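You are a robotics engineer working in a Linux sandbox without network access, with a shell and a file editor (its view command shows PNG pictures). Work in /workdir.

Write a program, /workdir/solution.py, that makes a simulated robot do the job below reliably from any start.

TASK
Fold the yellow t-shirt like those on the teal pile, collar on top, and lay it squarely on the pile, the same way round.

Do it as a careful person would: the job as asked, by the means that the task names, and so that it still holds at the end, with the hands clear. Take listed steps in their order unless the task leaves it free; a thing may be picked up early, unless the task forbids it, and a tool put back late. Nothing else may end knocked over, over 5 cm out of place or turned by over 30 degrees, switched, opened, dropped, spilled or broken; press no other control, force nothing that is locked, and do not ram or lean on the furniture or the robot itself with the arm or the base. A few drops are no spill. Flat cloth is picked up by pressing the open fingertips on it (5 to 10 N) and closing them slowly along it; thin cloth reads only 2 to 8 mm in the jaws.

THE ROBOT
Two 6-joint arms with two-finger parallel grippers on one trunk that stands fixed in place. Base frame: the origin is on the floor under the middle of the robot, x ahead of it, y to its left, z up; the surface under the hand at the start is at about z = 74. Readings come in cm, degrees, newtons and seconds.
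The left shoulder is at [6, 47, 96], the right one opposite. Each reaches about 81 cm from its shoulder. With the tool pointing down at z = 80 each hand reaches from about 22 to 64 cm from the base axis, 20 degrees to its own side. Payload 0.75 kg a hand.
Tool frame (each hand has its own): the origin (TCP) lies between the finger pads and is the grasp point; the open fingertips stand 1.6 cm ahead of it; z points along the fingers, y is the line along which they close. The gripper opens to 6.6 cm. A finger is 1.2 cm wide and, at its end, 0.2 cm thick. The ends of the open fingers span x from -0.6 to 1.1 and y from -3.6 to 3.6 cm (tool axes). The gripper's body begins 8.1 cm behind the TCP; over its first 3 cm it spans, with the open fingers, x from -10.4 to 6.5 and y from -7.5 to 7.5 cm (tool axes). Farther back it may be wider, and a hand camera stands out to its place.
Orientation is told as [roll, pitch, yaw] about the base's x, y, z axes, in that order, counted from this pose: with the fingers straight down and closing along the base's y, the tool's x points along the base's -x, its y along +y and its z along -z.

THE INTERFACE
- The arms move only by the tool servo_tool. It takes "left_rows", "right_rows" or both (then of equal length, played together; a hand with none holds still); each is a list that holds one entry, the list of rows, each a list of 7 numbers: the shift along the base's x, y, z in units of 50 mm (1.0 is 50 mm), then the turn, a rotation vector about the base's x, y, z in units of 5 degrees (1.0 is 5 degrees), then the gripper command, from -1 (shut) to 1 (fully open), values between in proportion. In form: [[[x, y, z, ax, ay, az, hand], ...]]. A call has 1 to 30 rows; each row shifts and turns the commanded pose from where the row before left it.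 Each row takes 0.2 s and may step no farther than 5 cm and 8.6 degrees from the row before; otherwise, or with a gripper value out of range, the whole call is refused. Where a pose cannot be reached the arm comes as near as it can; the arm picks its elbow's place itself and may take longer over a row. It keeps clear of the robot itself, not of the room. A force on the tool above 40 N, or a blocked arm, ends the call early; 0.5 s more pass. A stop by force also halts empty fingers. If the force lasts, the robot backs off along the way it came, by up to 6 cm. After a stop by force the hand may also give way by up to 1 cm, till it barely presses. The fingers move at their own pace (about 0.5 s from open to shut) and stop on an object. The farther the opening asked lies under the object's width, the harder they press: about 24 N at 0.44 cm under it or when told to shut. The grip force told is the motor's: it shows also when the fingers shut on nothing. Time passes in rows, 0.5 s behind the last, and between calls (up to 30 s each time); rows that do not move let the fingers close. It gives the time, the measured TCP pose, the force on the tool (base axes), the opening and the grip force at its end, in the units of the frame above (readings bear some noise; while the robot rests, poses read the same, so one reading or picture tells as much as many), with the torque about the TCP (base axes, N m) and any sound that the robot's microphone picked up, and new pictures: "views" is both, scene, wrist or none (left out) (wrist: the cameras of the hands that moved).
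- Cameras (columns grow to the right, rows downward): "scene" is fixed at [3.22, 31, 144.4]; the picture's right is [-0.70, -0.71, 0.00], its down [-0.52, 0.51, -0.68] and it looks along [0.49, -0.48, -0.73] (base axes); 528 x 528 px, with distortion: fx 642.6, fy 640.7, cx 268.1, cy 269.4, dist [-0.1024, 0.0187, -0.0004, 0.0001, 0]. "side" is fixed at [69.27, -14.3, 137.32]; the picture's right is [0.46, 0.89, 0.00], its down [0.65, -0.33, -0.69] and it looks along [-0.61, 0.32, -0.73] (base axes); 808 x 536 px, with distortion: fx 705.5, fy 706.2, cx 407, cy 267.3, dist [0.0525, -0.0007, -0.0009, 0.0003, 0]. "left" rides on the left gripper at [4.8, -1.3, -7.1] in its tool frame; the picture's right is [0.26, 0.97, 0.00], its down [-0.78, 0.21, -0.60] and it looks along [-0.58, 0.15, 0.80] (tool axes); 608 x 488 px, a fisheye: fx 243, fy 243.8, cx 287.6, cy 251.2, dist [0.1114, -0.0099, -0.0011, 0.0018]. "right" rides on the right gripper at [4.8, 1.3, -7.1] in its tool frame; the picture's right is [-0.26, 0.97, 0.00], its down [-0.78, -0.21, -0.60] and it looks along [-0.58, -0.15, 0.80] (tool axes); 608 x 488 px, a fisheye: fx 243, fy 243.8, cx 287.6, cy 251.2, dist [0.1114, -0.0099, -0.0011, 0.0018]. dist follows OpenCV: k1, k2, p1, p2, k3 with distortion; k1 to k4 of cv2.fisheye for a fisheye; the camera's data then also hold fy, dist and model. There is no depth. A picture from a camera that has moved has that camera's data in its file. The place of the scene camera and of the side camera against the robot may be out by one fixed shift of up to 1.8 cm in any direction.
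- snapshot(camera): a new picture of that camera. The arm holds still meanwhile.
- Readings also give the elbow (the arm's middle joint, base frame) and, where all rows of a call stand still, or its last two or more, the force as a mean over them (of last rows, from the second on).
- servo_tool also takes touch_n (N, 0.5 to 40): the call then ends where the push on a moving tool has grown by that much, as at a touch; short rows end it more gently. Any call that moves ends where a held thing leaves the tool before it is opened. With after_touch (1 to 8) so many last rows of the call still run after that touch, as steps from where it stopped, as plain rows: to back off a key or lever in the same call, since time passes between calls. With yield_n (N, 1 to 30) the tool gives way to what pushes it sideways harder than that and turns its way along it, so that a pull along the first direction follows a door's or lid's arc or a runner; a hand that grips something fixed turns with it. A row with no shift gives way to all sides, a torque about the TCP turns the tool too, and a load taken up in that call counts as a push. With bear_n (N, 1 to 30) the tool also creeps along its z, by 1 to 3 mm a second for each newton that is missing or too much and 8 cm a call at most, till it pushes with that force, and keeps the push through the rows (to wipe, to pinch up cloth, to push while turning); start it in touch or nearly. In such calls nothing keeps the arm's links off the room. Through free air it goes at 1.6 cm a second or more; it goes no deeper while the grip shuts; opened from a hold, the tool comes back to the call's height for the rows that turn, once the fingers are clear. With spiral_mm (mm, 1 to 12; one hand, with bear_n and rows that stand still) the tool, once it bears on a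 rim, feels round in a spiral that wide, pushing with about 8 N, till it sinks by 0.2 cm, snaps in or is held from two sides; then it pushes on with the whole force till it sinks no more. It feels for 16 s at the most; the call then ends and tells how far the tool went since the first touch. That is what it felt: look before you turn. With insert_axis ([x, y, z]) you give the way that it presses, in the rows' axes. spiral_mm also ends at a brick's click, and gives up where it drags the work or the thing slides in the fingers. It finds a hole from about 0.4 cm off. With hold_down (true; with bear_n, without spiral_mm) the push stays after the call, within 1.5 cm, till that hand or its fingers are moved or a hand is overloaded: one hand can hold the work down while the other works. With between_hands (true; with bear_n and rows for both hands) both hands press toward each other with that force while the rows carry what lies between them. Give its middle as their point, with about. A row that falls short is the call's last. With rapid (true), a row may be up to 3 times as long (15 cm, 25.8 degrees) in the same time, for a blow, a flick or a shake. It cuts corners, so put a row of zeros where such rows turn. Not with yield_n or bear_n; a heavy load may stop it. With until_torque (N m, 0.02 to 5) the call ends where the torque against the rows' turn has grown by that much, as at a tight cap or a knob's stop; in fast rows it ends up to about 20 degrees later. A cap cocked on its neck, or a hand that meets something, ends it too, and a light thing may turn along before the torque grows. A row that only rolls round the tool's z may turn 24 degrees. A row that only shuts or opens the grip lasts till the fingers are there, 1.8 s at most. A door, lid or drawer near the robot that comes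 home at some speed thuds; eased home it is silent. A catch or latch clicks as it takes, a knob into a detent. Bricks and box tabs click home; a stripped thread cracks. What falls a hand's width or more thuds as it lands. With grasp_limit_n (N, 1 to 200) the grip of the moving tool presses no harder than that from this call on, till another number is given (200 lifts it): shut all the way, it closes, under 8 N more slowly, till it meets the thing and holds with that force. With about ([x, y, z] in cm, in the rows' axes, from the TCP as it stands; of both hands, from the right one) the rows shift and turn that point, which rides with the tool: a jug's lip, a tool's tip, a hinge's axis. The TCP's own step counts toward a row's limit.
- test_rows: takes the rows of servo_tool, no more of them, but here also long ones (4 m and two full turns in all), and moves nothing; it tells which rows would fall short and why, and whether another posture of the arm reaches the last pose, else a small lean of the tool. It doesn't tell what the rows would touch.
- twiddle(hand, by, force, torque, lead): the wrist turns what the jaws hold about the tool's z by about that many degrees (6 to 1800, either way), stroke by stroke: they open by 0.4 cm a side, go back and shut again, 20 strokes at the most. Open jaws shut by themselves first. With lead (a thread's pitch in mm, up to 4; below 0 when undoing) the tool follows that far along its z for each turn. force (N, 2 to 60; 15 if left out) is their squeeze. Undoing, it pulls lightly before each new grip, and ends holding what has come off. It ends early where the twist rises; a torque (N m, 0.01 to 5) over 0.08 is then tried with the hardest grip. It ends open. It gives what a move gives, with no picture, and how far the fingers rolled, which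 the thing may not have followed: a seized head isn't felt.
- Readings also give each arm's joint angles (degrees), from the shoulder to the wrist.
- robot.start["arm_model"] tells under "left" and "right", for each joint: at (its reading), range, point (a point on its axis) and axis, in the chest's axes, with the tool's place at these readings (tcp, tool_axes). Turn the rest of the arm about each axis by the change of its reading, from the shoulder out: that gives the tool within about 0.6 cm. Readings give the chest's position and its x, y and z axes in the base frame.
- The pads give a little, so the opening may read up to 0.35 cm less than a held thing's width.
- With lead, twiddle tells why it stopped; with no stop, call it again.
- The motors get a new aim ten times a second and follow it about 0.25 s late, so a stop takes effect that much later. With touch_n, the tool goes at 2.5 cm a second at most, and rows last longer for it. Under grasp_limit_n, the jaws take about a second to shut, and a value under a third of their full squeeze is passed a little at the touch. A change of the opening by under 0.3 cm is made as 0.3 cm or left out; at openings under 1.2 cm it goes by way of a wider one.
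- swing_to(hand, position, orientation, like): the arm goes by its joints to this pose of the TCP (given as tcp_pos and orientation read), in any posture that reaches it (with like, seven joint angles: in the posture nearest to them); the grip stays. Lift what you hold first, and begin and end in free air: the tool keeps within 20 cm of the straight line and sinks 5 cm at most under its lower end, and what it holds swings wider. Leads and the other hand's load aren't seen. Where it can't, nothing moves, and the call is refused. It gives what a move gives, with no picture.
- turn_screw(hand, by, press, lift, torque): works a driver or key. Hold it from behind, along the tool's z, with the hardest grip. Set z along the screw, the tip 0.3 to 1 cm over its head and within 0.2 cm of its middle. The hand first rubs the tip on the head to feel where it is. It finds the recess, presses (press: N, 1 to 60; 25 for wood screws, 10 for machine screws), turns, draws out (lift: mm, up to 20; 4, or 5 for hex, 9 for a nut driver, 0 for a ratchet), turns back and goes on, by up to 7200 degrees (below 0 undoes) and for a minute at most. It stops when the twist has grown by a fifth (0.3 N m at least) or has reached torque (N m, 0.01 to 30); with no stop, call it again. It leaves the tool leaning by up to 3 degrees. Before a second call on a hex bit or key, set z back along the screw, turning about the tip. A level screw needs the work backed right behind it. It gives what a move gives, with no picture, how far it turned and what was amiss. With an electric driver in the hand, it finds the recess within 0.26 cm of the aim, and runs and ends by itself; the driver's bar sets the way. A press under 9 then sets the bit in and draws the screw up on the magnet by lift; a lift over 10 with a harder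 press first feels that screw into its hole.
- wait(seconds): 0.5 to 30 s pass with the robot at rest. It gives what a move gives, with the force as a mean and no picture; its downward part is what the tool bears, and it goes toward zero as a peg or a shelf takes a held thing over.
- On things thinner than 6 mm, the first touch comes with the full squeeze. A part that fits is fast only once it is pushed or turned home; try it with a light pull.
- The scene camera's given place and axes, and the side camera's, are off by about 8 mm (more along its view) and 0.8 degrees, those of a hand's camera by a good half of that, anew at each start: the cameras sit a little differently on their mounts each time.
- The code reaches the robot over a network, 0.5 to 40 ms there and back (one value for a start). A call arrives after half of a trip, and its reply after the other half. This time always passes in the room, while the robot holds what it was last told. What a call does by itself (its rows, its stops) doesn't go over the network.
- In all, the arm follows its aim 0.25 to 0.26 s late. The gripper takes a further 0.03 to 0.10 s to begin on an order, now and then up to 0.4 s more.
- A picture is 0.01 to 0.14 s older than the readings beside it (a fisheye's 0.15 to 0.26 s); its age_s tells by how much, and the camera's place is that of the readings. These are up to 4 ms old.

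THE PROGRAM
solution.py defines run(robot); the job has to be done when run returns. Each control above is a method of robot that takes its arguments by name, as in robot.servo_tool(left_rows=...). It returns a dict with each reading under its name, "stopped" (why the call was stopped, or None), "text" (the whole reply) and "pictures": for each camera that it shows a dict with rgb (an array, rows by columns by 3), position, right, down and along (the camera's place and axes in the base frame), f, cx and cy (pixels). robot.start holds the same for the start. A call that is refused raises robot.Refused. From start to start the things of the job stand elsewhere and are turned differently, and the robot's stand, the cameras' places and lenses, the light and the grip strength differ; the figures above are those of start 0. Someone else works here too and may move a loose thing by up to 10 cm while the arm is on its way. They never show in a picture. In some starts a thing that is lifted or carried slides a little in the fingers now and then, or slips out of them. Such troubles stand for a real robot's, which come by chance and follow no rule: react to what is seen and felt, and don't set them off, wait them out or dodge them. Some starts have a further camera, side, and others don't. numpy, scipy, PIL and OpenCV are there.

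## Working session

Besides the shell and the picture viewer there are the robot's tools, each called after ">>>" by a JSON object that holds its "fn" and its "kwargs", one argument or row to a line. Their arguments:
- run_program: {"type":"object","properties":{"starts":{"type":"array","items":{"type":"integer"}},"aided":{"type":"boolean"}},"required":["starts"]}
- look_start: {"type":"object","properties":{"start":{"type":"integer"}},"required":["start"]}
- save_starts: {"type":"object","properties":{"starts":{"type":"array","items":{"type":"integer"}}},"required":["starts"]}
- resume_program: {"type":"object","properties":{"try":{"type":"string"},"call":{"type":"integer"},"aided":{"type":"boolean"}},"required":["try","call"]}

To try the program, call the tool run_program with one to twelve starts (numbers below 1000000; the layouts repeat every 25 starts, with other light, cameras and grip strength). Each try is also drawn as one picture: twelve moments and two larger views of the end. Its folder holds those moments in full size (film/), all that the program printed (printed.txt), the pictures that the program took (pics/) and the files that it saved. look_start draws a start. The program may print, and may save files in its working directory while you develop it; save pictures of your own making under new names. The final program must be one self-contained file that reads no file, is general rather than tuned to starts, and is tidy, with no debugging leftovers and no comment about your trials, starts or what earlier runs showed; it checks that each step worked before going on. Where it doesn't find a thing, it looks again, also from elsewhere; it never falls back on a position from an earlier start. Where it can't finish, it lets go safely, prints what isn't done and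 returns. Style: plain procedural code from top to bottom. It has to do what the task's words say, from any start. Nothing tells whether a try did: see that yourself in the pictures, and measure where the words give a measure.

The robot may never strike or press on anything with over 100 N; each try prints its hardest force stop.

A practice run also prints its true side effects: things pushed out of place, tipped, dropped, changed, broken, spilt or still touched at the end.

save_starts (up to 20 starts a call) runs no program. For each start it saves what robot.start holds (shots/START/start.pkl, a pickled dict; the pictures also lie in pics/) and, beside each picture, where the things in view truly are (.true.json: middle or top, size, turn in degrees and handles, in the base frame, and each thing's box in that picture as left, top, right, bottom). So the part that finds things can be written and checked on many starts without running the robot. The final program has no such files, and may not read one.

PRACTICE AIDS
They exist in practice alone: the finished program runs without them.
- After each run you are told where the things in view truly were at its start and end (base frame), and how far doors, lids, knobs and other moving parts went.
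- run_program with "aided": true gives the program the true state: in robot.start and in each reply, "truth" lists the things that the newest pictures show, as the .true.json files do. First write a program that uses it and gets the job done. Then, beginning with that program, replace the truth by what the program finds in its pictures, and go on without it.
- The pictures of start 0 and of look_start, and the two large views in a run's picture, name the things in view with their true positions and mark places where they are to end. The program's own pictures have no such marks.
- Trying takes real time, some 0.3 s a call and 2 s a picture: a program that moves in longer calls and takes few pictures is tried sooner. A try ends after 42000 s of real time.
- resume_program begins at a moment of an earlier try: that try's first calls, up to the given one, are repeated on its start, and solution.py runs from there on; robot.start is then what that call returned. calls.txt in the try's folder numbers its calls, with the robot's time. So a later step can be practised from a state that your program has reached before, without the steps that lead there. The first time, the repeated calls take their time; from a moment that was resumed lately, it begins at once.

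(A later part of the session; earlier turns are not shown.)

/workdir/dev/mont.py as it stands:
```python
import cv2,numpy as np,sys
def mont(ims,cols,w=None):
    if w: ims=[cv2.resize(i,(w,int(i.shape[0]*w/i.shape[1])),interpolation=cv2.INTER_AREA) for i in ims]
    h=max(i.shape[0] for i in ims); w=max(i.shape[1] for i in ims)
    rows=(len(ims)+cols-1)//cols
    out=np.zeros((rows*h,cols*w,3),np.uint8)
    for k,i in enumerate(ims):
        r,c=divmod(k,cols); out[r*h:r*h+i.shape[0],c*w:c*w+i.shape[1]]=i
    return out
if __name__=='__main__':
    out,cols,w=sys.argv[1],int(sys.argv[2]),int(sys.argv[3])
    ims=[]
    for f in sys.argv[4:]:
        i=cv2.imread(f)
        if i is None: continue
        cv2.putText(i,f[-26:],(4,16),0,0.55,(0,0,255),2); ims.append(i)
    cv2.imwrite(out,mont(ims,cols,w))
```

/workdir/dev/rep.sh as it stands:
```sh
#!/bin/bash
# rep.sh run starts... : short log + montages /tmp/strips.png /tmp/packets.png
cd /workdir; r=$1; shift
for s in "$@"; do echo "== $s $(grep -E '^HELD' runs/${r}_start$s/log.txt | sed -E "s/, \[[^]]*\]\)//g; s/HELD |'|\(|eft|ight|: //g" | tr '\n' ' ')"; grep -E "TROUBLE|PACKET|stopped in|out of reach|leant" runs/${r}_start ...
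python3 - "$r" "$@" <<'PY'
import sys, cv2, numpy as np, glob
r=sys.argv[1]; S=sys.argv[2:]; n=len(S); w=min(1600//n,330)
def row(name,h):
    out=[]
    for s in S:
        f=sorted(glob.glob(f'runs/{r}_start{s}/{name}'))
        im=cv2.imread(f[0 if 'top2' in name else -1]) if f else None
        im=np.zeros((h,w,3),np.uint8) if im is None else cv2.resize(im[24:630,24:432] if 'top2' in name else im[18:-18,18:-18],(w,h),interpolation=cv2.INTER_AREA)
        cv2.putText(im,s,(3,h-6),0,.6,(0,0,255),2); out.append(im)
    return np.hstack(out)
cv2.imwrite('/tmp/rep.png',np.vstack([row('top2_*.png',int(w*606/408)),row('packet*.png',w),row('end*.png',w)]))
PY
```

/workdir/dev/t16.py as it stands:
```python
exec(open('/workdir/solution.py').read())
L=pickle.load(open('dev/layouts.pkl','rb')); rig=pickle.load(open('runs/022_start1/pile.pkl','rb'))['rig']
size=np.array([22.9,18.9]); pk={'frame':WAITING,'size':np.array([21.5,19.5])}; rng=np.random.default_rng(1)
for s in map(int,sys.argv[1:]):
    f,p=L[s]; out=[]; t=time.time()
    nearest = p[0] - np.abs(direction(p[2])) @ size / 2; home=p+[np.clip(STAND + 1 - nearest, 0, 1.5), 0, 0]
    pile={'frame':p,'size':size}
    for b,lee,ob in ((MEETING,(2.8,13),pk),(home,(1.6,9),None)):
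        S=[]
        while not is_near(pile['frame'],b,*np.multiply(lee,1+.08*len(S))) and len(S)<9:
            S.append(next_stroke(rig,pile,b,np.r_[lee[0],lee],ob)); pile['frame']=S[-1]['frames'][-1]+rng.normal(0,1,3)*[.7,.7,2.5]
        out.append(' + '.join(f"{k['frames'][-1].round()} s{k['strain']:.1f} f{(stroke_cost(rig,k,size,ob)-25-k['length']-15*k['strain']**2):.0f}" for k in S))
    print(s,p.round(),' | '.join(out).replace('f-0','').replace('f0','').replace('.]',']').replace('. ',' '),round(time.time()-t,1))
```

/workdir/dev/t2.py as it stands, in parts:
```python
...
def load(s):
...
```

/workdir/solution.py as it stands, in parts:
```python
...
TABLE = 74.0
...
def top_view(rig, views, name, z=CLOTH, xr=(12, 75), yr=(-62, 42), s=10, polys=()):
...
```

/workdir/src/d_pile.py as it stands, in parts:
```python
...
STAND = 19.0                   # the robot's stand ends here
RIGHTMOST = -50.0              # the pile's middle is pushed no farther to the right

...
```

View /workdir/dev/all_scene.png

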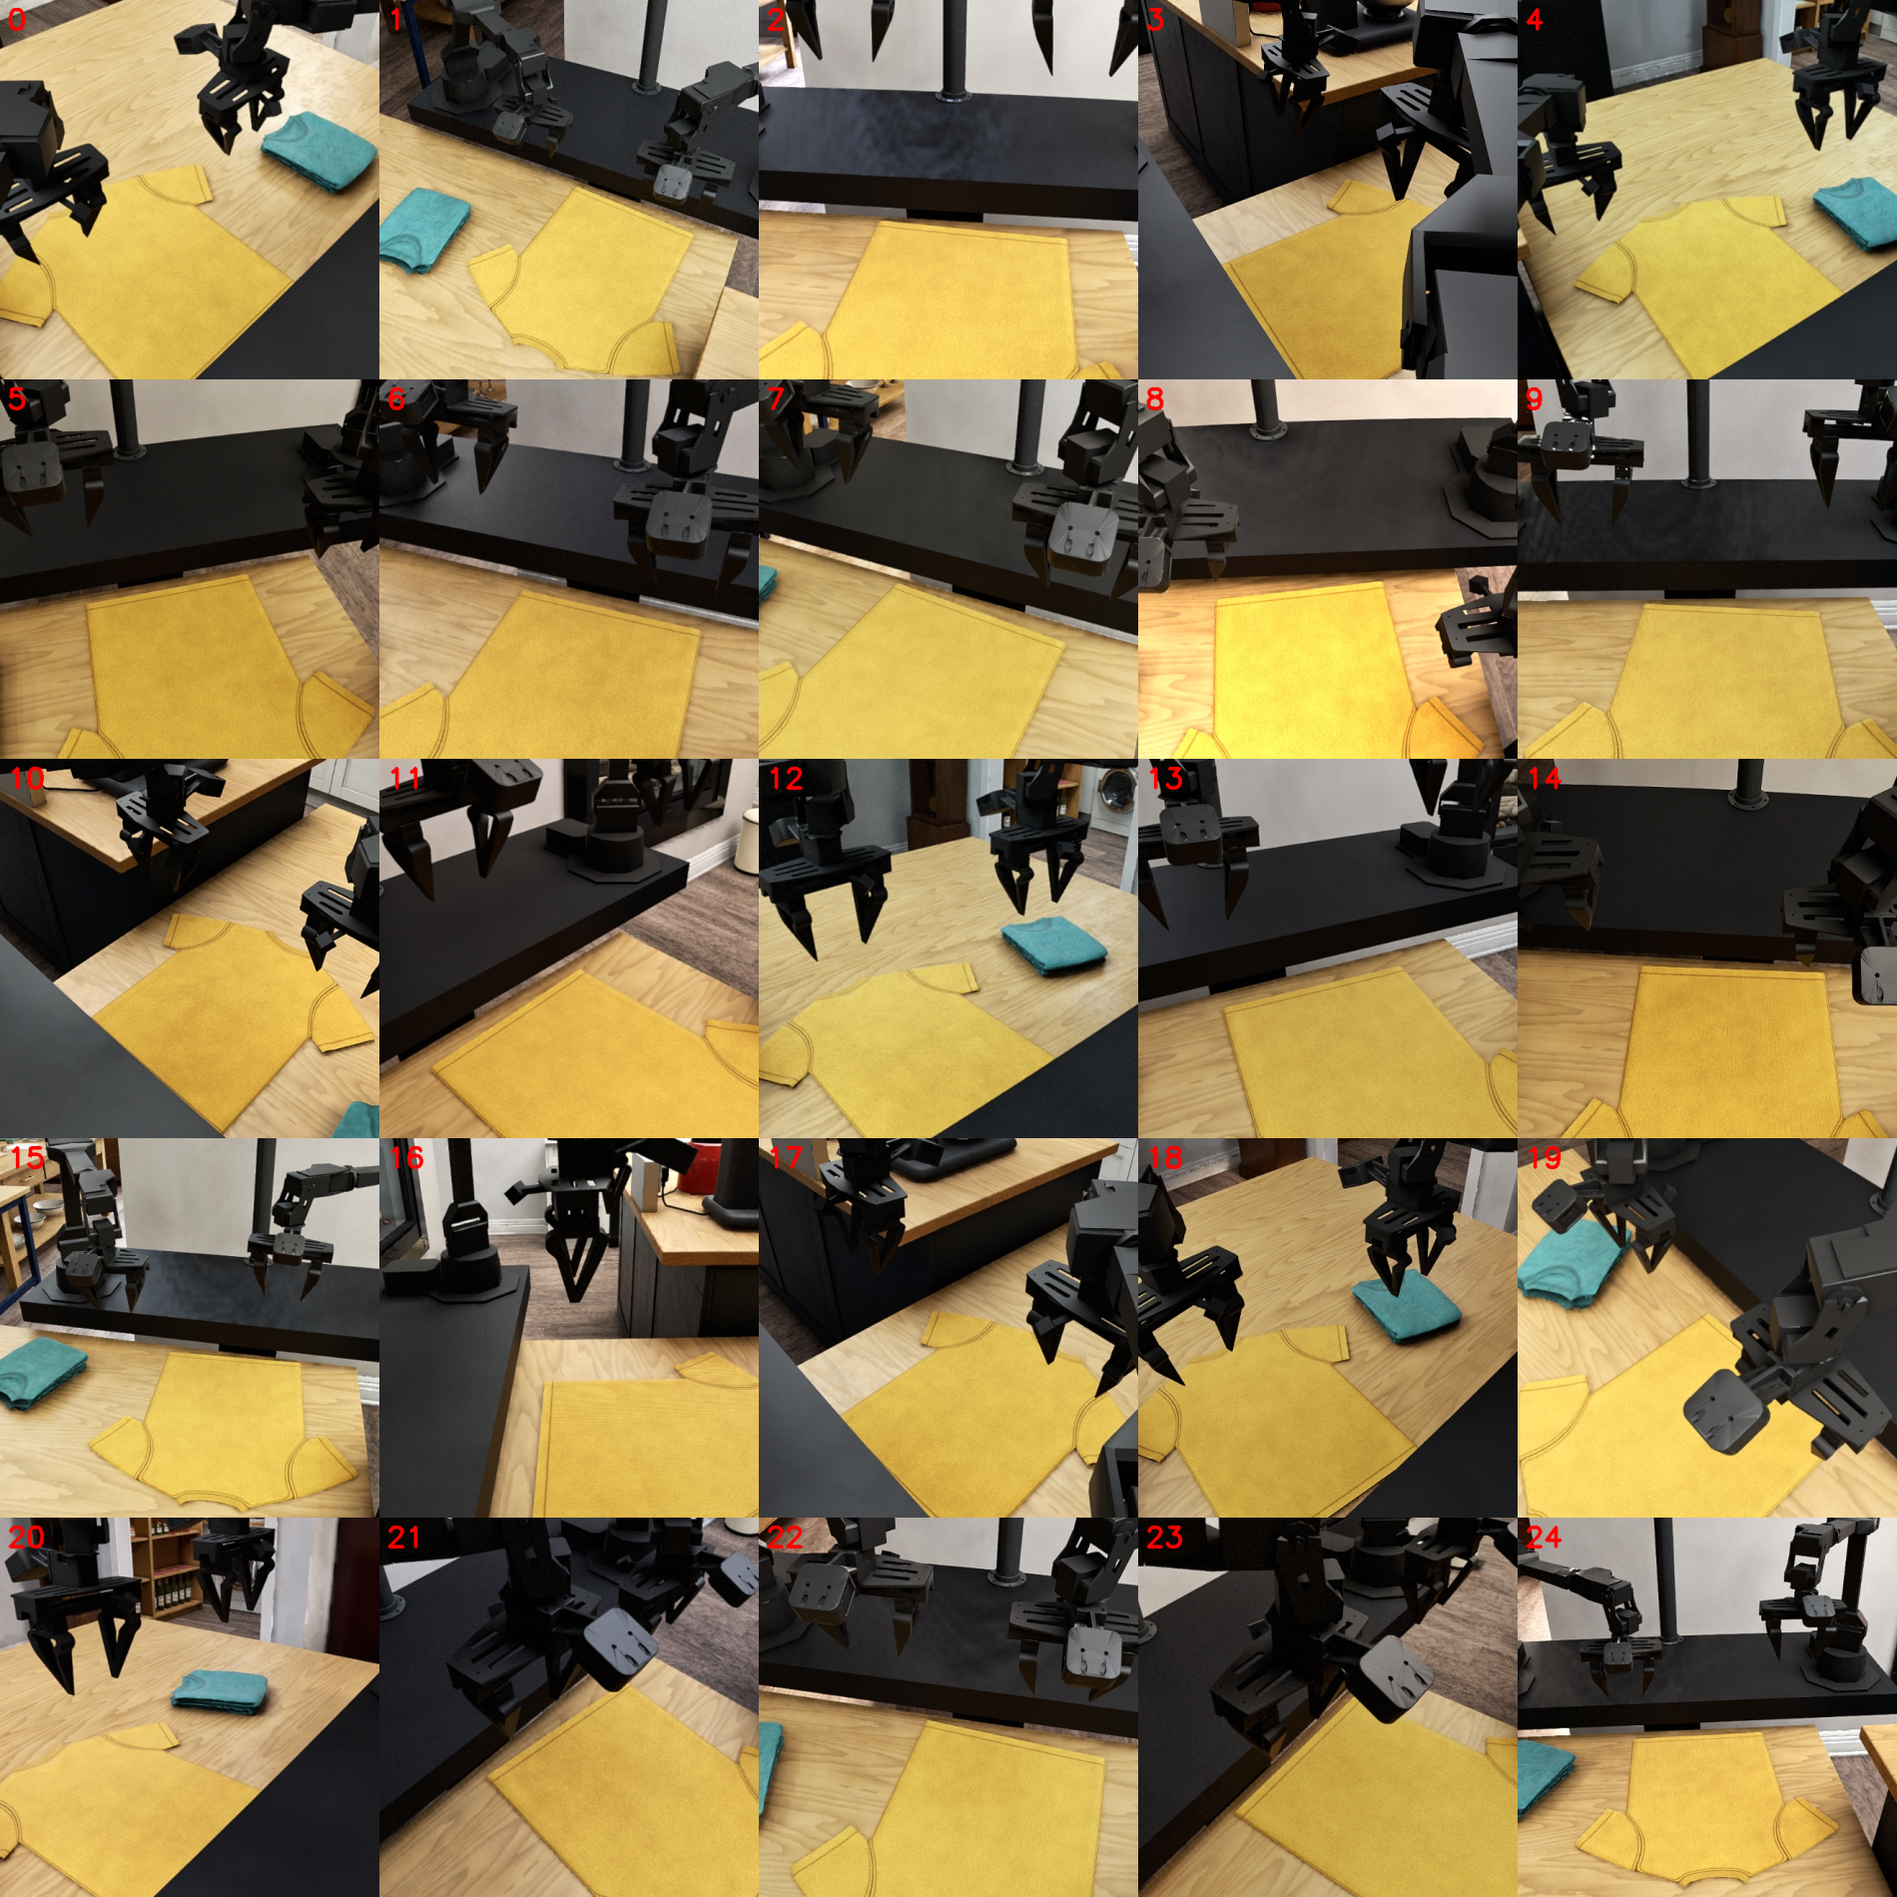

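```bash
cd /workdir && cat > dev/t19.py <<'E'
exec(open('/workdir/solution.py').read())
ims=[]
for f in ['028_start10','028_start4','027_start15','028_start17']:
    fs=sorted(glob.glob(f'runs/{f}/end1.pkl')+glob.glob(f'runs/{f}/packet1.pkl'))
    fs=sorted(glob.glob(f'runs/{f}/end*.pkl')) or fs
    d=pickle.load(open(fs[-1],'rb'))
    im=top_view(d['rig'],d['views'],'/tmp/x',z=TABLE,xr=(10,90),yr=(-130,10),s=4)
    ims.append(im)
cv2.imwrite('/tmp/m.png',np.vstack([np.hstack(ims[:2]),np.hstack(ims[2:])]))
E
python3 dev/t19.py
```

```text
(no output)
```

View /tmp/m.png

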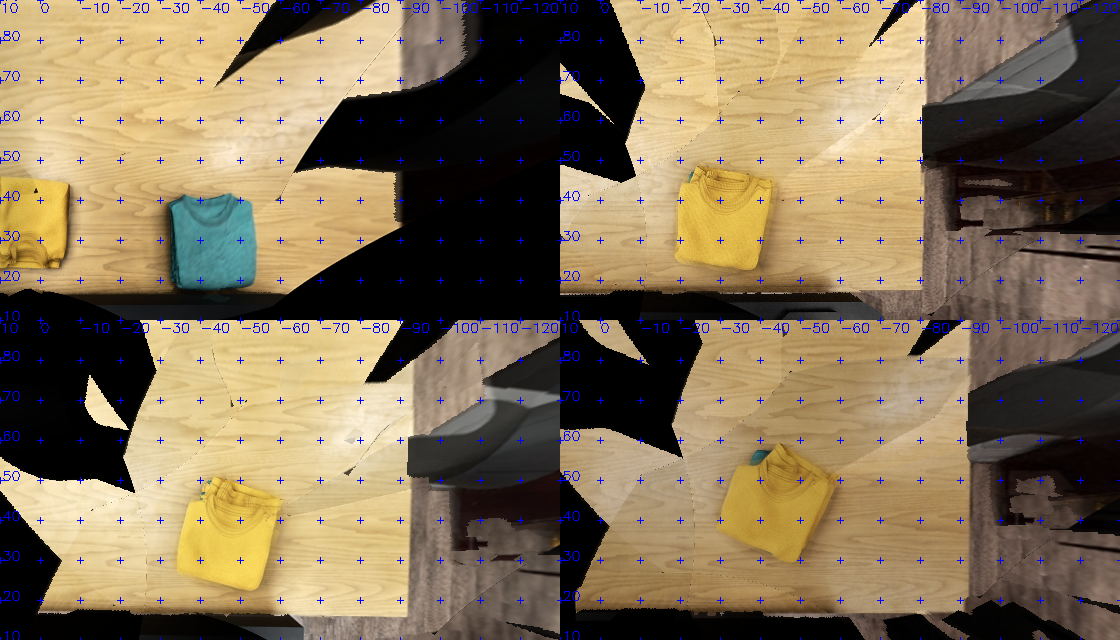

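```bash
cd /workdir && sed -i 's/^RIGHTMOST = -50.0 /RIGHTMOST = -62.0 /' src/d_pile.py && dev/build.sh dev/e17.py && (python3 dev/t16.py 10 4 0 13 19 24 21 15 & python3 dev/t16.py 1 11 18 8 16 14 23 20; wait)
```

```text
1212 solution.py
1 [ 49. -31.   4.] [ 53 -40  45] s0.5  + [ 40 -23  33] s0.1 f6 | [ 44 -32  21] s0.1  + [ 49 -30   3] s0.6 f2 8.8
11 [ 40. -30. -10.] [ 39 -23  28] s0.7 f2 | [ 39 -30  -8] s0.6  5.5
18 [ 47. -32. -18.] [ 40 -30  -8] s0.3 f7 + [ 39 -23  28] s0.6  | [ 45 -44   4] s0.1  + [ 45 -45   6] s0.2 f3 + [ 46 -32 -19] s0.3  11.5
8 [ 43. -33.  -7.] [ 40 -33 -11] s0.3  + [ 40 -23  30] s0.5  | [ 43 -36   0] s0.3  + [ 43 -33  -6] s0.2  10.7
16 [ 42. -33. -20.] [ 41 -36 -12] s0.4  + [ 39 -23  30] s0.4  | [ 40 -37 -25] s0.5  + [ 41 -33 -21] s0.2  11.0
14 [ 41. -47.  17.] [ 40 -33 -14] s0.3  + [ 39 -23  28] s0.5  | [ 35 -24  12] s0.5 f2 + [ 40 -47  19] s0.0 f3 9.0
23 [ 41. -47. -13.] [ 39 -23  26] s0.2  | [ 41 -47 -13] s0.2  4.5
20 [ 51. -40.  21.] [ 46 -31  45] s0.3  + [ 40 -23  30] s0.1  | [ 47 -33  40] s0.1  + [ 50 -40  23] s0.3  9.8
10 [ 30. -40.   2.] [ 33 -61  14] s0.1 f17 + [ 37 -39 -36] s0.3 f11 + [ 39 -34 -29] s0.1 f3 + [ 39 -23  28] s0.7 f2 | [ 44 -40   3] s0.2  + [ 32 -40   0] s0.0 f12 14.8
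4 [ 35. -32.  -9.] [ 37 -18  -3] s0.1 f9 + [ 38 -24  29] s0.7 f17 | [ 39 -32 -13] s0.6  + [ 37 -31  -7] s0.4  11.2
0 [ 37. -42.   2.] [ 39 -34 -28] s0.5  + [ 40 -23  32] s0.6 f1 | [ 46 -43 -11] s0.3  + [ 37 -43   0] s0.2  9.3
13 [ 36. -35. -19.] [ 36 -19  22] s0.3 f1 + [ 38 -24  29] s0.2 f2 | [ 36 -21  18] s0.4  + [ 37 -35 -21] s0.3  11.3
19 [ 36. -32.  35.] [ 40 -46  -3] s0.3 f3 + [ 41 -37  -9] s0.1  + [ 39 -23  28] s0.3  | [ 42 -27  36] s0.2  + [ 35 -31  37] s0.0 f8 12.9
24 [ 35. -34. -28.] [ 36 -19  19] s0.4 f6 + [ 39 -23  29] s0.3 f8 | [ 38 -35 -30] s0.6  + [ 35 -33 -27] s0.2 f7 11.7
21 [ 36. -42.  10.] [ 38 -32 -36] s0.6 f8 + [ 39 -23  29] s0.8 f6 | [ 33 -24   4] s0.6 f7 + [ 36 -42  10] s0.0 f3 9.5
15 [ 37. -47. -20.] [ 40 -37 -21] s0.0  + [ 40 -23  30] s0.5  | [ 40 -37 -20] s0.4  + [ 37 -47 -21] s0.0  9.6
```

>>> {"fn": "run_program", "kwargs": {
  "starts": [110,121,101,117,104,103,119,124],
  "aided": true
}}

```text
start 110: the program ran to its end; ended at 348 s after 228 calls; force stops 0; side effects: none; picture: runs/029_start110/film.png
truly, at the start (base frame, cm): yellow t-shirt middle [42.5, -1.2, 74.2], its own corners (two of the hem, then the upper outer ends) [[19.5, -18.0, 74.2], [19.2, 15.3, 74.2], [53.8, 24.1, 74.3], [54.2, -26.3, 74.3]], the middle of its top edge [62.8, -1.1, 74.2], 100% lying open; folded teal t-shirt middle [29.7, -39.9, 77.1], turned -88.0 degrees; folded teal t-shirt middle [30.9, -40.6, 75.0], turned -90.0 degrees
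truly, at the end (base frame, cm): yellow t-shirt middle [30.8, -39.9, 79.3], its own corners (two of the hem, then the upper outer ends) [[41.5, -36.6, 79.4], [43.1, -42.4, 79.3], [33.1, -36.8, 79.9], [31.5, -42.9, 79.1]], the middle of its top edge [40.8, -39.2, 79.4], 28% lying open; folded teal t-shirt middle [31.3, -40.1, 77.1], turned -89.0 degrees; folded teal t-shirt middle [33.3, -40.1, 75.0], turned -90.0 degrees

start 121: the program ran to its end; ended at 383 s after 241 calls; force stops 0; side effects: none; picture: runs/029_start121/film.png
truly, at the start (base frame, cm): yellow t-shirt middle [43.9, 4.4, 74.2], its own corners (two of the hem, then the upper outer ends) [[19.0, -9.5, 74.2], [22.8, 23.6, 74.2], [58.2, 28.2, 74.3], [52.4, -22.0, 74.3]], the middle of its top edge [64.1, 2.1, 74.2], 100% lying open; folded teal t-shirt middle [35.8, -42.1, 77.1], turned -80.0 degrees; folded teal t-shirt middle [37.2, -42.0, 75.0], turned -82.0 degrees
truly, at the end (base frame, cm): yellow t-shirt middle [34.9, -42.2, 79.4], its own corners (two of the hem, then the upper outer ends) [[45.7, -39.5, 78.8], [46.9, -42.4, 79.3], [33.0, -40.8, 78.6], [37.4, -47.0, 79.6]], the middle of its top edge [43.9, -41.1, 79.8], 28% lying open; folded teal t-shirt middle [35.5, -41.5, 77.1], turned -78.0 degrees; folded teal t-shirt middle [36.8, -40.9, 75.0], turned -79.0 degrees

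start 101: the program ran to its end; ended at 334 s after 225 calls; force stops 0; side effects: none; picture: runs/029_start101/film.png
truly, at the start (base frame, cm): yellow t-shirt middle [42.6, 10.3, 74.2], its own corners (two of the hem, then the upper outer ends) [[18.4, -4.8, 74.2], [20.6, 28.4, 74.2], [55.7, 34.7, 74.3], [52.4, -15.7, 74.3]], the middle of its top edge [62.8, 8.9, 74.2], 100% lying open; folded teal t-shirt middle [49.2, -30.9, 77.1], turned -86.0 degrees; folded teal t-shirt middle [50.6, -31.5, 75.0], turned -89.0 degrees
truly, at the end (base frame, cm): yellow t-shirt middle [48.2, -30.7, 79.2], its own corners (two of the hem, then the upper outer ends) [[58.9, -27.0, 79.0], [61.2, -31.6, 79.7], [48.6, -27.1, 78.8], [49.3, -33.0, 79.2]], the middle of its top edge [56.8, -30.6, 79.6], 30% lying open; folded teal t-shirt middle [49.6, -30.5, 77.1], turned -82.0 degrees; folded teal t-shirt middle [50.2, -29.9, 75.0], turned -83.0 degrees

start 117: the program ran to its end; ended at 341 s after 233 calls; force stops 0; side effects: none; picture: runs/029_start117/film.png
truly, at the start (base frame, cm): yellow t-shirt middle [42.1, -3.5, 74.2], its own corners (two of the hem, then the upper outer ends) [[19.9, -21.3, 74.2], [18.1, 11.9, 74.2], [52.2, 22.3, 74.3], [54.7, -28.0, 74.2]], the middle of its top edge [62.4, -2.4, 74.2], 100% lying open; folded teal t-shirt middle [44.9, -43.3, 77.1], turned -116.0 degrees; folded teal t-shirt middle [45.4, -44.0, 75.0], turned -118.0 degrees
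truly, at the end (base frame, cm): yellow t-shirt middle [44.2, -42.7, 79.3], its own corners (two of the hem, then the upper outer ends) [[55.9, -44.0, 79.7], [54.4, -51.5, 79.0], [47.5, -39.8, 79.8], [43.1, -43.7, 78.6]], the middle of its top edge [52.8, -44.6, 79.6], 30% lying open; folded teal t-shirt middle [44.9, -43.7, 77.1], turned -115.0 degrees; folded teal t-shirt middle [46.0, -43.2, 75.0], turned -116.0 degrees

start 104: the program ran to its end; ended at 347 s after 225 calls; force stops 0; side effects: none; picture: runs/029_start104/film.png
truly, at the start (base frame, cm): yellow t-shirt middle [42.1, 5.8, 74.2], its own corners (two of the hem, then the upper outer ends) [[18.8, -10.7, 74.2], [19.1, 22.6, 74.2], [53.8, 30.9, 74.3], [53.4, -19.5, 74.3]], the middle of its top edge [62.4, 5.6, 74.2], 100% lying open; folded teal t-shirt middle [35.4, -31.5, 77.1], turned -99.0 degrees; folded teal t-shirt middle [36.3, -33.0, 75.0], turned -101.0 degrees
truly, at the end (base frame, cm): yellow t-shirt middle [33.6, -32.0, 79.3], its own corners (two of the hem, then the upper outer ends) [[45.8, -27.7, 80.1], [44.4, -37.6, 79.1], [34.9, -28.1, 78.9], [35.0, -37.5, 80.1]], the middle of its top edge [42.9, -33.7, 78.7], 29% lying open; folded teal t-shirt middle [34.3, -31.1, 77.1], turned -93.0 degrees; folded teal t-shirt middle [36.0, -32.1, 75.0], turned -96.0 degrees

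start 103: the program ran to its end; ended at 277 s after 190 calls; force stops 0; side effects: none; picture: runs/029_start103/film.png
truly, at the start (base frame, cm): yellow t-shirt middle [42.7, 1.3, 74.2], its own corners (two of the hem, then the upper outer ends) [[19.2, -14.9, 74.2], [19.9, 18.4, 74.2], [54.7, 26.3, 74.3], [53.7, -24.2, 74.3]], the middle of its top edge [63.0, 0.9, 74.2], 100% lying open; folded teal t-shirt middle [42.5, -36.6, 77.1], turned -91.0 degrees; folded teal t-shirt middle [43.6, -37.5, 75.0], turned -94.0 degrees
truly, at the end (base frame, cm): yellow t-shirt middle [41.0, -35.6, 79.3], its own corners (two of the hem, then the upper outer ends) [[53.6, -29.4, 79.8], [53.6, -41.8, 79.3], [40.9, -30.1, 79.1], [40.9, -39.8, 79.3]], the middle of its top edge [49.8, -36.2, 78.7], 30% lying open; folded teal t-shirt middle [42.6, -36.5, 77.1], turned -95.0 degrees; folded teal t-shirt middle [43.8, -36.8, 75.0], turned -95.0 degrees

start 119: the program ran to its end; ended at 365 s after 242 calls; force stops 0; side effects: none; picture: runs/029_start119/film.png
truly, at the start (base frame, cm): yellow t-shirt middle [43.1, 13.5, 74.2], its own corners (two of the hem, then the upper outer ends) [[21.9, -5.6, 74.2], [18.3, 27.5, 74.2], [51.7, 39.8, 74.3], [57.3, -10.4, 74.3]], the middle of its top edge [63.3, 15.7, 74.2], 100% lying open; folded teal t-shirt middle [35.7, -31.8, 77.1], turned -55.0 degrees; folded teal t-shirt middle [36.9, -32.2, 75.0], turned -58.0 degrees
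truly, at the end (base frame, cm): yellow t-shirt middle [33.8, -33.5, 79.2], its own corners (two of the hem, then the upper outer ends) [[41.3, -20.8, 78.6], [46.1, -30.3, 79.2], [31.6, -30.8, 78.7], [37.4, -36.4, 79.5]], the middle of its top edge [41.5, -29.3, 78.9], 31% lying open; folded teal t-shirt middle [34.9, -32.1, 77.1], turned -54.0 degrees; folded teal t-shirt middle [35.3, -32.2, 75.0], turned -55.0 degrees

start 124: the program ran to its end; ended at 333 s after 223 calls; force stops 0; side effects: none; picture: runs/029_start124/film.png
truly, at the start (base frame, cm): yellow t-shirt middle [42.9, 7.4, 74.2], its own corners (two of the hem, then the upper outer ends) [[20.0, -9.6, 74.2], [19.5, 23.7, 74.2], [54.0, 32.8, 74.3], [54.8, -17.6, 74.3]], the middle of its top edge [63.2, 7.7, 74.2], 100% lying open; folded teal t-shirt middle [35.1, -33.6, 77.1], turned -118.0 degrees; folded teal t-shirt middle [35.5, -34.3, 75.0], turned -120.0 degrees
truly, at the end (base frame, cm): yellow t-shirt middle [33.3, -33.1, 79.3], its own corners (two of the hem, then the upper outer ends) [[46.9, -33.0, 80.1], [40.4, -44.0, 79.3], [32.8, -30.1, 78.6], [33.5, -37.8, 79.2]], the middle of its top edge [41.3, -37.5, 78.7], 30% lying open; folded teal t-shirt middle [34.4, -33.4, 77.1], turned -115.0 degrees; folded teal t-shirt middle [35.2, -33.4, 75.0], turned -117.0 degrees
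```

```bash
cd /workdir; cp -r src dev/src_029; dev/rep.sh 029 110 121 101 117 104 103 119 124
```

```text
== 110 {l0.34, r0.19} {r0.32, l0.23} {l0.21, r0.29} {l0.47, r0.42} 
PACKET packet1 frame: [ 32.64, 1.97, 183.14], size: [20.8 , 20.76], miss: 1.00
PACKET packet2 frame: [53.89, 2.49, 52.03], size: [20.92, 18.68], miss: 2.14
PACKET end1 frame: [ 39.44, -22.59, 33.44], size: [21.73, 19.65], miss: 1.02 rel [0.04 0.17] 2.7
PACKET end2 frame: [ 45.16, -39.18, 9.52], size: [21.72, 19.14], miss: 0.89
PACKET end3 frame: [ 31.55, -40.16, 4.01], size: [21.54, 18.59], miss: 0.94
== 121 {r0.45, l0.25} {l0.32, r0.0} {r0.21} {l0.26, r0.31} {l0.53, r0.47} 
PACKET packet1 frame: [ 32.35, -3.1 , 177.4 ], size: [21.16, 17.99], miss: 1.05
PACKET packet2 frame: [53.1 , 2.64, 53.3 ], size: [21.17, 17.88], miss: 1.50
PACKET end1 frame: [ 40.12, -21.99, 18.22], size: [22.16, 18.14], miss: 0.76 rel [ 0.56 -1.01] -5.6
PACKET end2 frame: [ 45.55, -41.06, 4.2 ], size: [22.12, 18.23], miss: 0.71
PACKET end3 frame: [ 35.13, -42.95, 9.6 ], size: [22.07, 18.44], miss: 0.74
PACKET end4 frame: [ 36.36, -51.3 , -2.78], size: [21.98, 18.14], miss: 0.65
PACKET end5 frame: [ 36.37, -46.33, -10.51], size: [21.89, 18.25], miss: 0.74
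PACKET end6 frame: [ 36.46, -42.41, 6.48], size: [21.95, 18.12], miss: 0.71
== 101 {r0.26, l0.26} {l0.45, r0.18} {l0.3, r0.34} {l0.0, r0.32} {l0.3} 
 TEXT 73 4 None left hand out of reach, approached as far as the arm can: row 4 row 4: the arm would meet the other arm; short by 1.2 cm and 0.0 degre
PACKET packet1 frame: [ 30.9 , -2.39, 188.02], size: [21.91, 19.12], miss: 0.99
PACKET packet2 frame: [53.25, 2.29, 52.76], size: [22.07, 19.35], miss: 0.90
PACKET end1 frame: [ 39.49, -22.96, 37.01], size: [22.85, 19.55], miss: 1.05 rel [ 0.11 -0.33] 1.9
PACKET end2 frame: [ 43.93, -32.22, 20.57], size: [22.9 , 19.24], miss: 0.98
PACKET end3 frame: [ 49.61, -30.58, 10.22], size: [22.79, 19.48], miss: 1.02
== 117 {l0.22, r0.19} {r0.31, l0.24} {l0.31, r0.48} {l0.19, r0.0} {r0.38} 
PACKET packet1 frame: [ 31.94, 3.34, 180.63], size: [21.35, 19.72], miss: 0.84
PACKET packet2 frame: [53.28, 2.88, 50.78], size: [21.48, 19.57], miss: 1.79
PACKET end1 frame: [ 38.48, -22.02, 30.93], size: [22.7 , 20.43], miss: 0.90 rel [0.42 0.87] 2.5
PACKET end2 frame: [ 44.52, -32.46, 34.58], size: [22.78, 19.8 ], miss: 0.73
PACKET end3 frame: [ 45.66, -44.09, -22.32], size: [22.53, 19.64], miss: 0.88
== 104 {r0.4, l0.32} {l0.28, r0.18} {l0.28, r0.4} {l0.36, r0.32} 
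 TEXT 59 4 None left hand out of reach, approached as far as the arm can: row 4 row 4: the arm would meet the other arm; short by 1.2 cm and 0.0 degre
PACKET packet1 frame: [ 32.52, -2.35, 180.08], size: [21.26, 19.06], miss: 1.04
PACKET packet2 frame: [52.77, 2.71, 49.3 ], size: [21.01, 19.25], miss: 1.37
PACKET end1 frame: [ 38.84, -24.36, 26.66], size: [22.08, 19.76], miss: 0.78 rel [-0.26 -1.29] -2.5
PACKET end2 frame: [ 40.12, -32.26, -3.57], size: [22.03, 19.73], miss: 0.86
PACKET end3 frame: [ 34.24, -31.85, -2.15], size: [22.01, 19.77], miss: 0.74
PACKET end4 frame: [ 34.75, -49.34, -3.59], size: [22.08, 19.77], miss: 0.84
PACKET end5 frame: [ 35.32, -31.37, -5.7 ], size: [22.04, 19.42], miss: 0.76
== 103 {r0.22, l0.0} {l0.25} {l0.43, r0.2} {l0.23, r0.29} {l0.41, r0.77} 
 TEXT 99 8 None right hand out of reach, approached as far as the arm can: row 8 row 8: the arm would meet the other arm; short by 1.5 cm and 0.0 degr
PACKET packet1 frame: [ 32.95, -3.31, 180.04], size: [20.89, 20.11], miss: 1.21
PACKET packet2 frame: [53.25, 2.42, 48.89], size: [21.37, 19.87], miss: 1.49
PACKET end1 frame: [ 38.45, -22.37, 33.81], size: [22.68, 19.68], miss: 0.79 rel [-0.1 0.54] 0.8
PACKET end2 frame: [ 41.92, -35.93, -4.52], size: [22.54, 19.47], miss: 0.60
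== 119 {r0.3, l0.0} {l0.0} {l0.36} {l0.3, r0.23} {l0.33, r0.26} {l0.59, r0.4} 
 TEXT 73 4 None left hand out of reach, approached as far as the arm can: row 4 row 4: the arm would meet the other arm; short by 1.0 cm and 0.0 degre
PACKET packet1 frame: [ 32.21, -2.6 , 185.62], size: [22.05, 20.75], miss: 0.88
 TEXT 140 4 stopped in row 4 left hand: the arm was blocked hand on the other arm; the commanded pose is now the measured one stops so far: 1 / stoppe
PACKET packet2 frame: [49.78, 3.82, 56.8 ], size: [22.42, 20.18], miss: 0.96
PACKET packet3 frame: [53.42, 3.13, 48.99], size: [22.02, 20.29], miss: 1.29
PACKET end1 frame: [ 38.88, -23.97, 25.86], size: [22.93, 20.2 ], miss: 0.90 rel [-0.19 -0.66] -4.3
PACKET end2 frame: [ 41.73, -28.12, 33.9 ], size: [22.98, 20.1 ], miss: 0.92
PACKET end3 frame: [ 35.67, -32.72, 32.52], size: [22.95, 20.1 ], miss: 0.89
== 124 {r0.31, l0.0} {l0.29} {l0.22, r0.17} {l0.48, r0.34} {l0.5, r0.43} 
 TEXT 80 8 None left hand out of reach, approached as far as the arm can: row 8 row 8: the arm would meet the other arm; short by 1.6 cm and 0.0 degre
PACKET packet1 frame: [ 32.71, -2.28, 180.09], size: [20.7 , 20.01], miss: 0.94
PACKET packet2 frame: [53.44, 2.9 , 52.09], size: [20.97, 19.58], miss: 1.80
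PACKET end1 frame: [ 39.4 , -23.03, 24.8 ], size: [22.72, 20.64], miss: 0.82 rel [ 0.15 -0.67] -2.1
PACKET end2 frame: [ 35.26, -24.93, 17.64], size: [22.76, 20.54], miss: 0.84
PACKET end3 frame: [ 33.96, -34.18, -28.28], size: [22.3 , 20.43], miss: 0.72
```

View /tmp/rep.png

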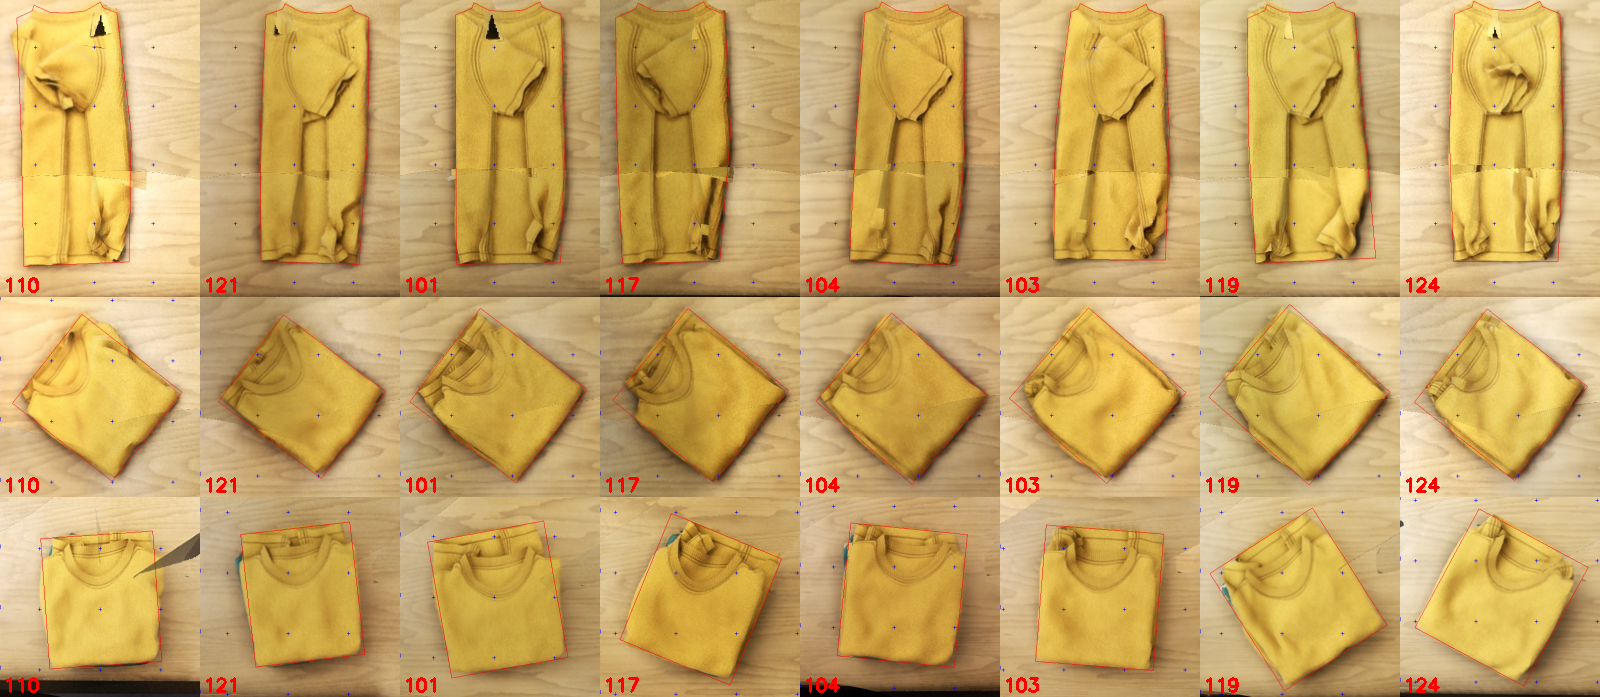

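```bash
cd /workdir && python3 dev/mont.py /tmp/m.png 4 432 $(for s in 110 121 101 117 104 103 119 124; do echo runs/029_start$s/end1.png; done)
```

```text
(no output)
```

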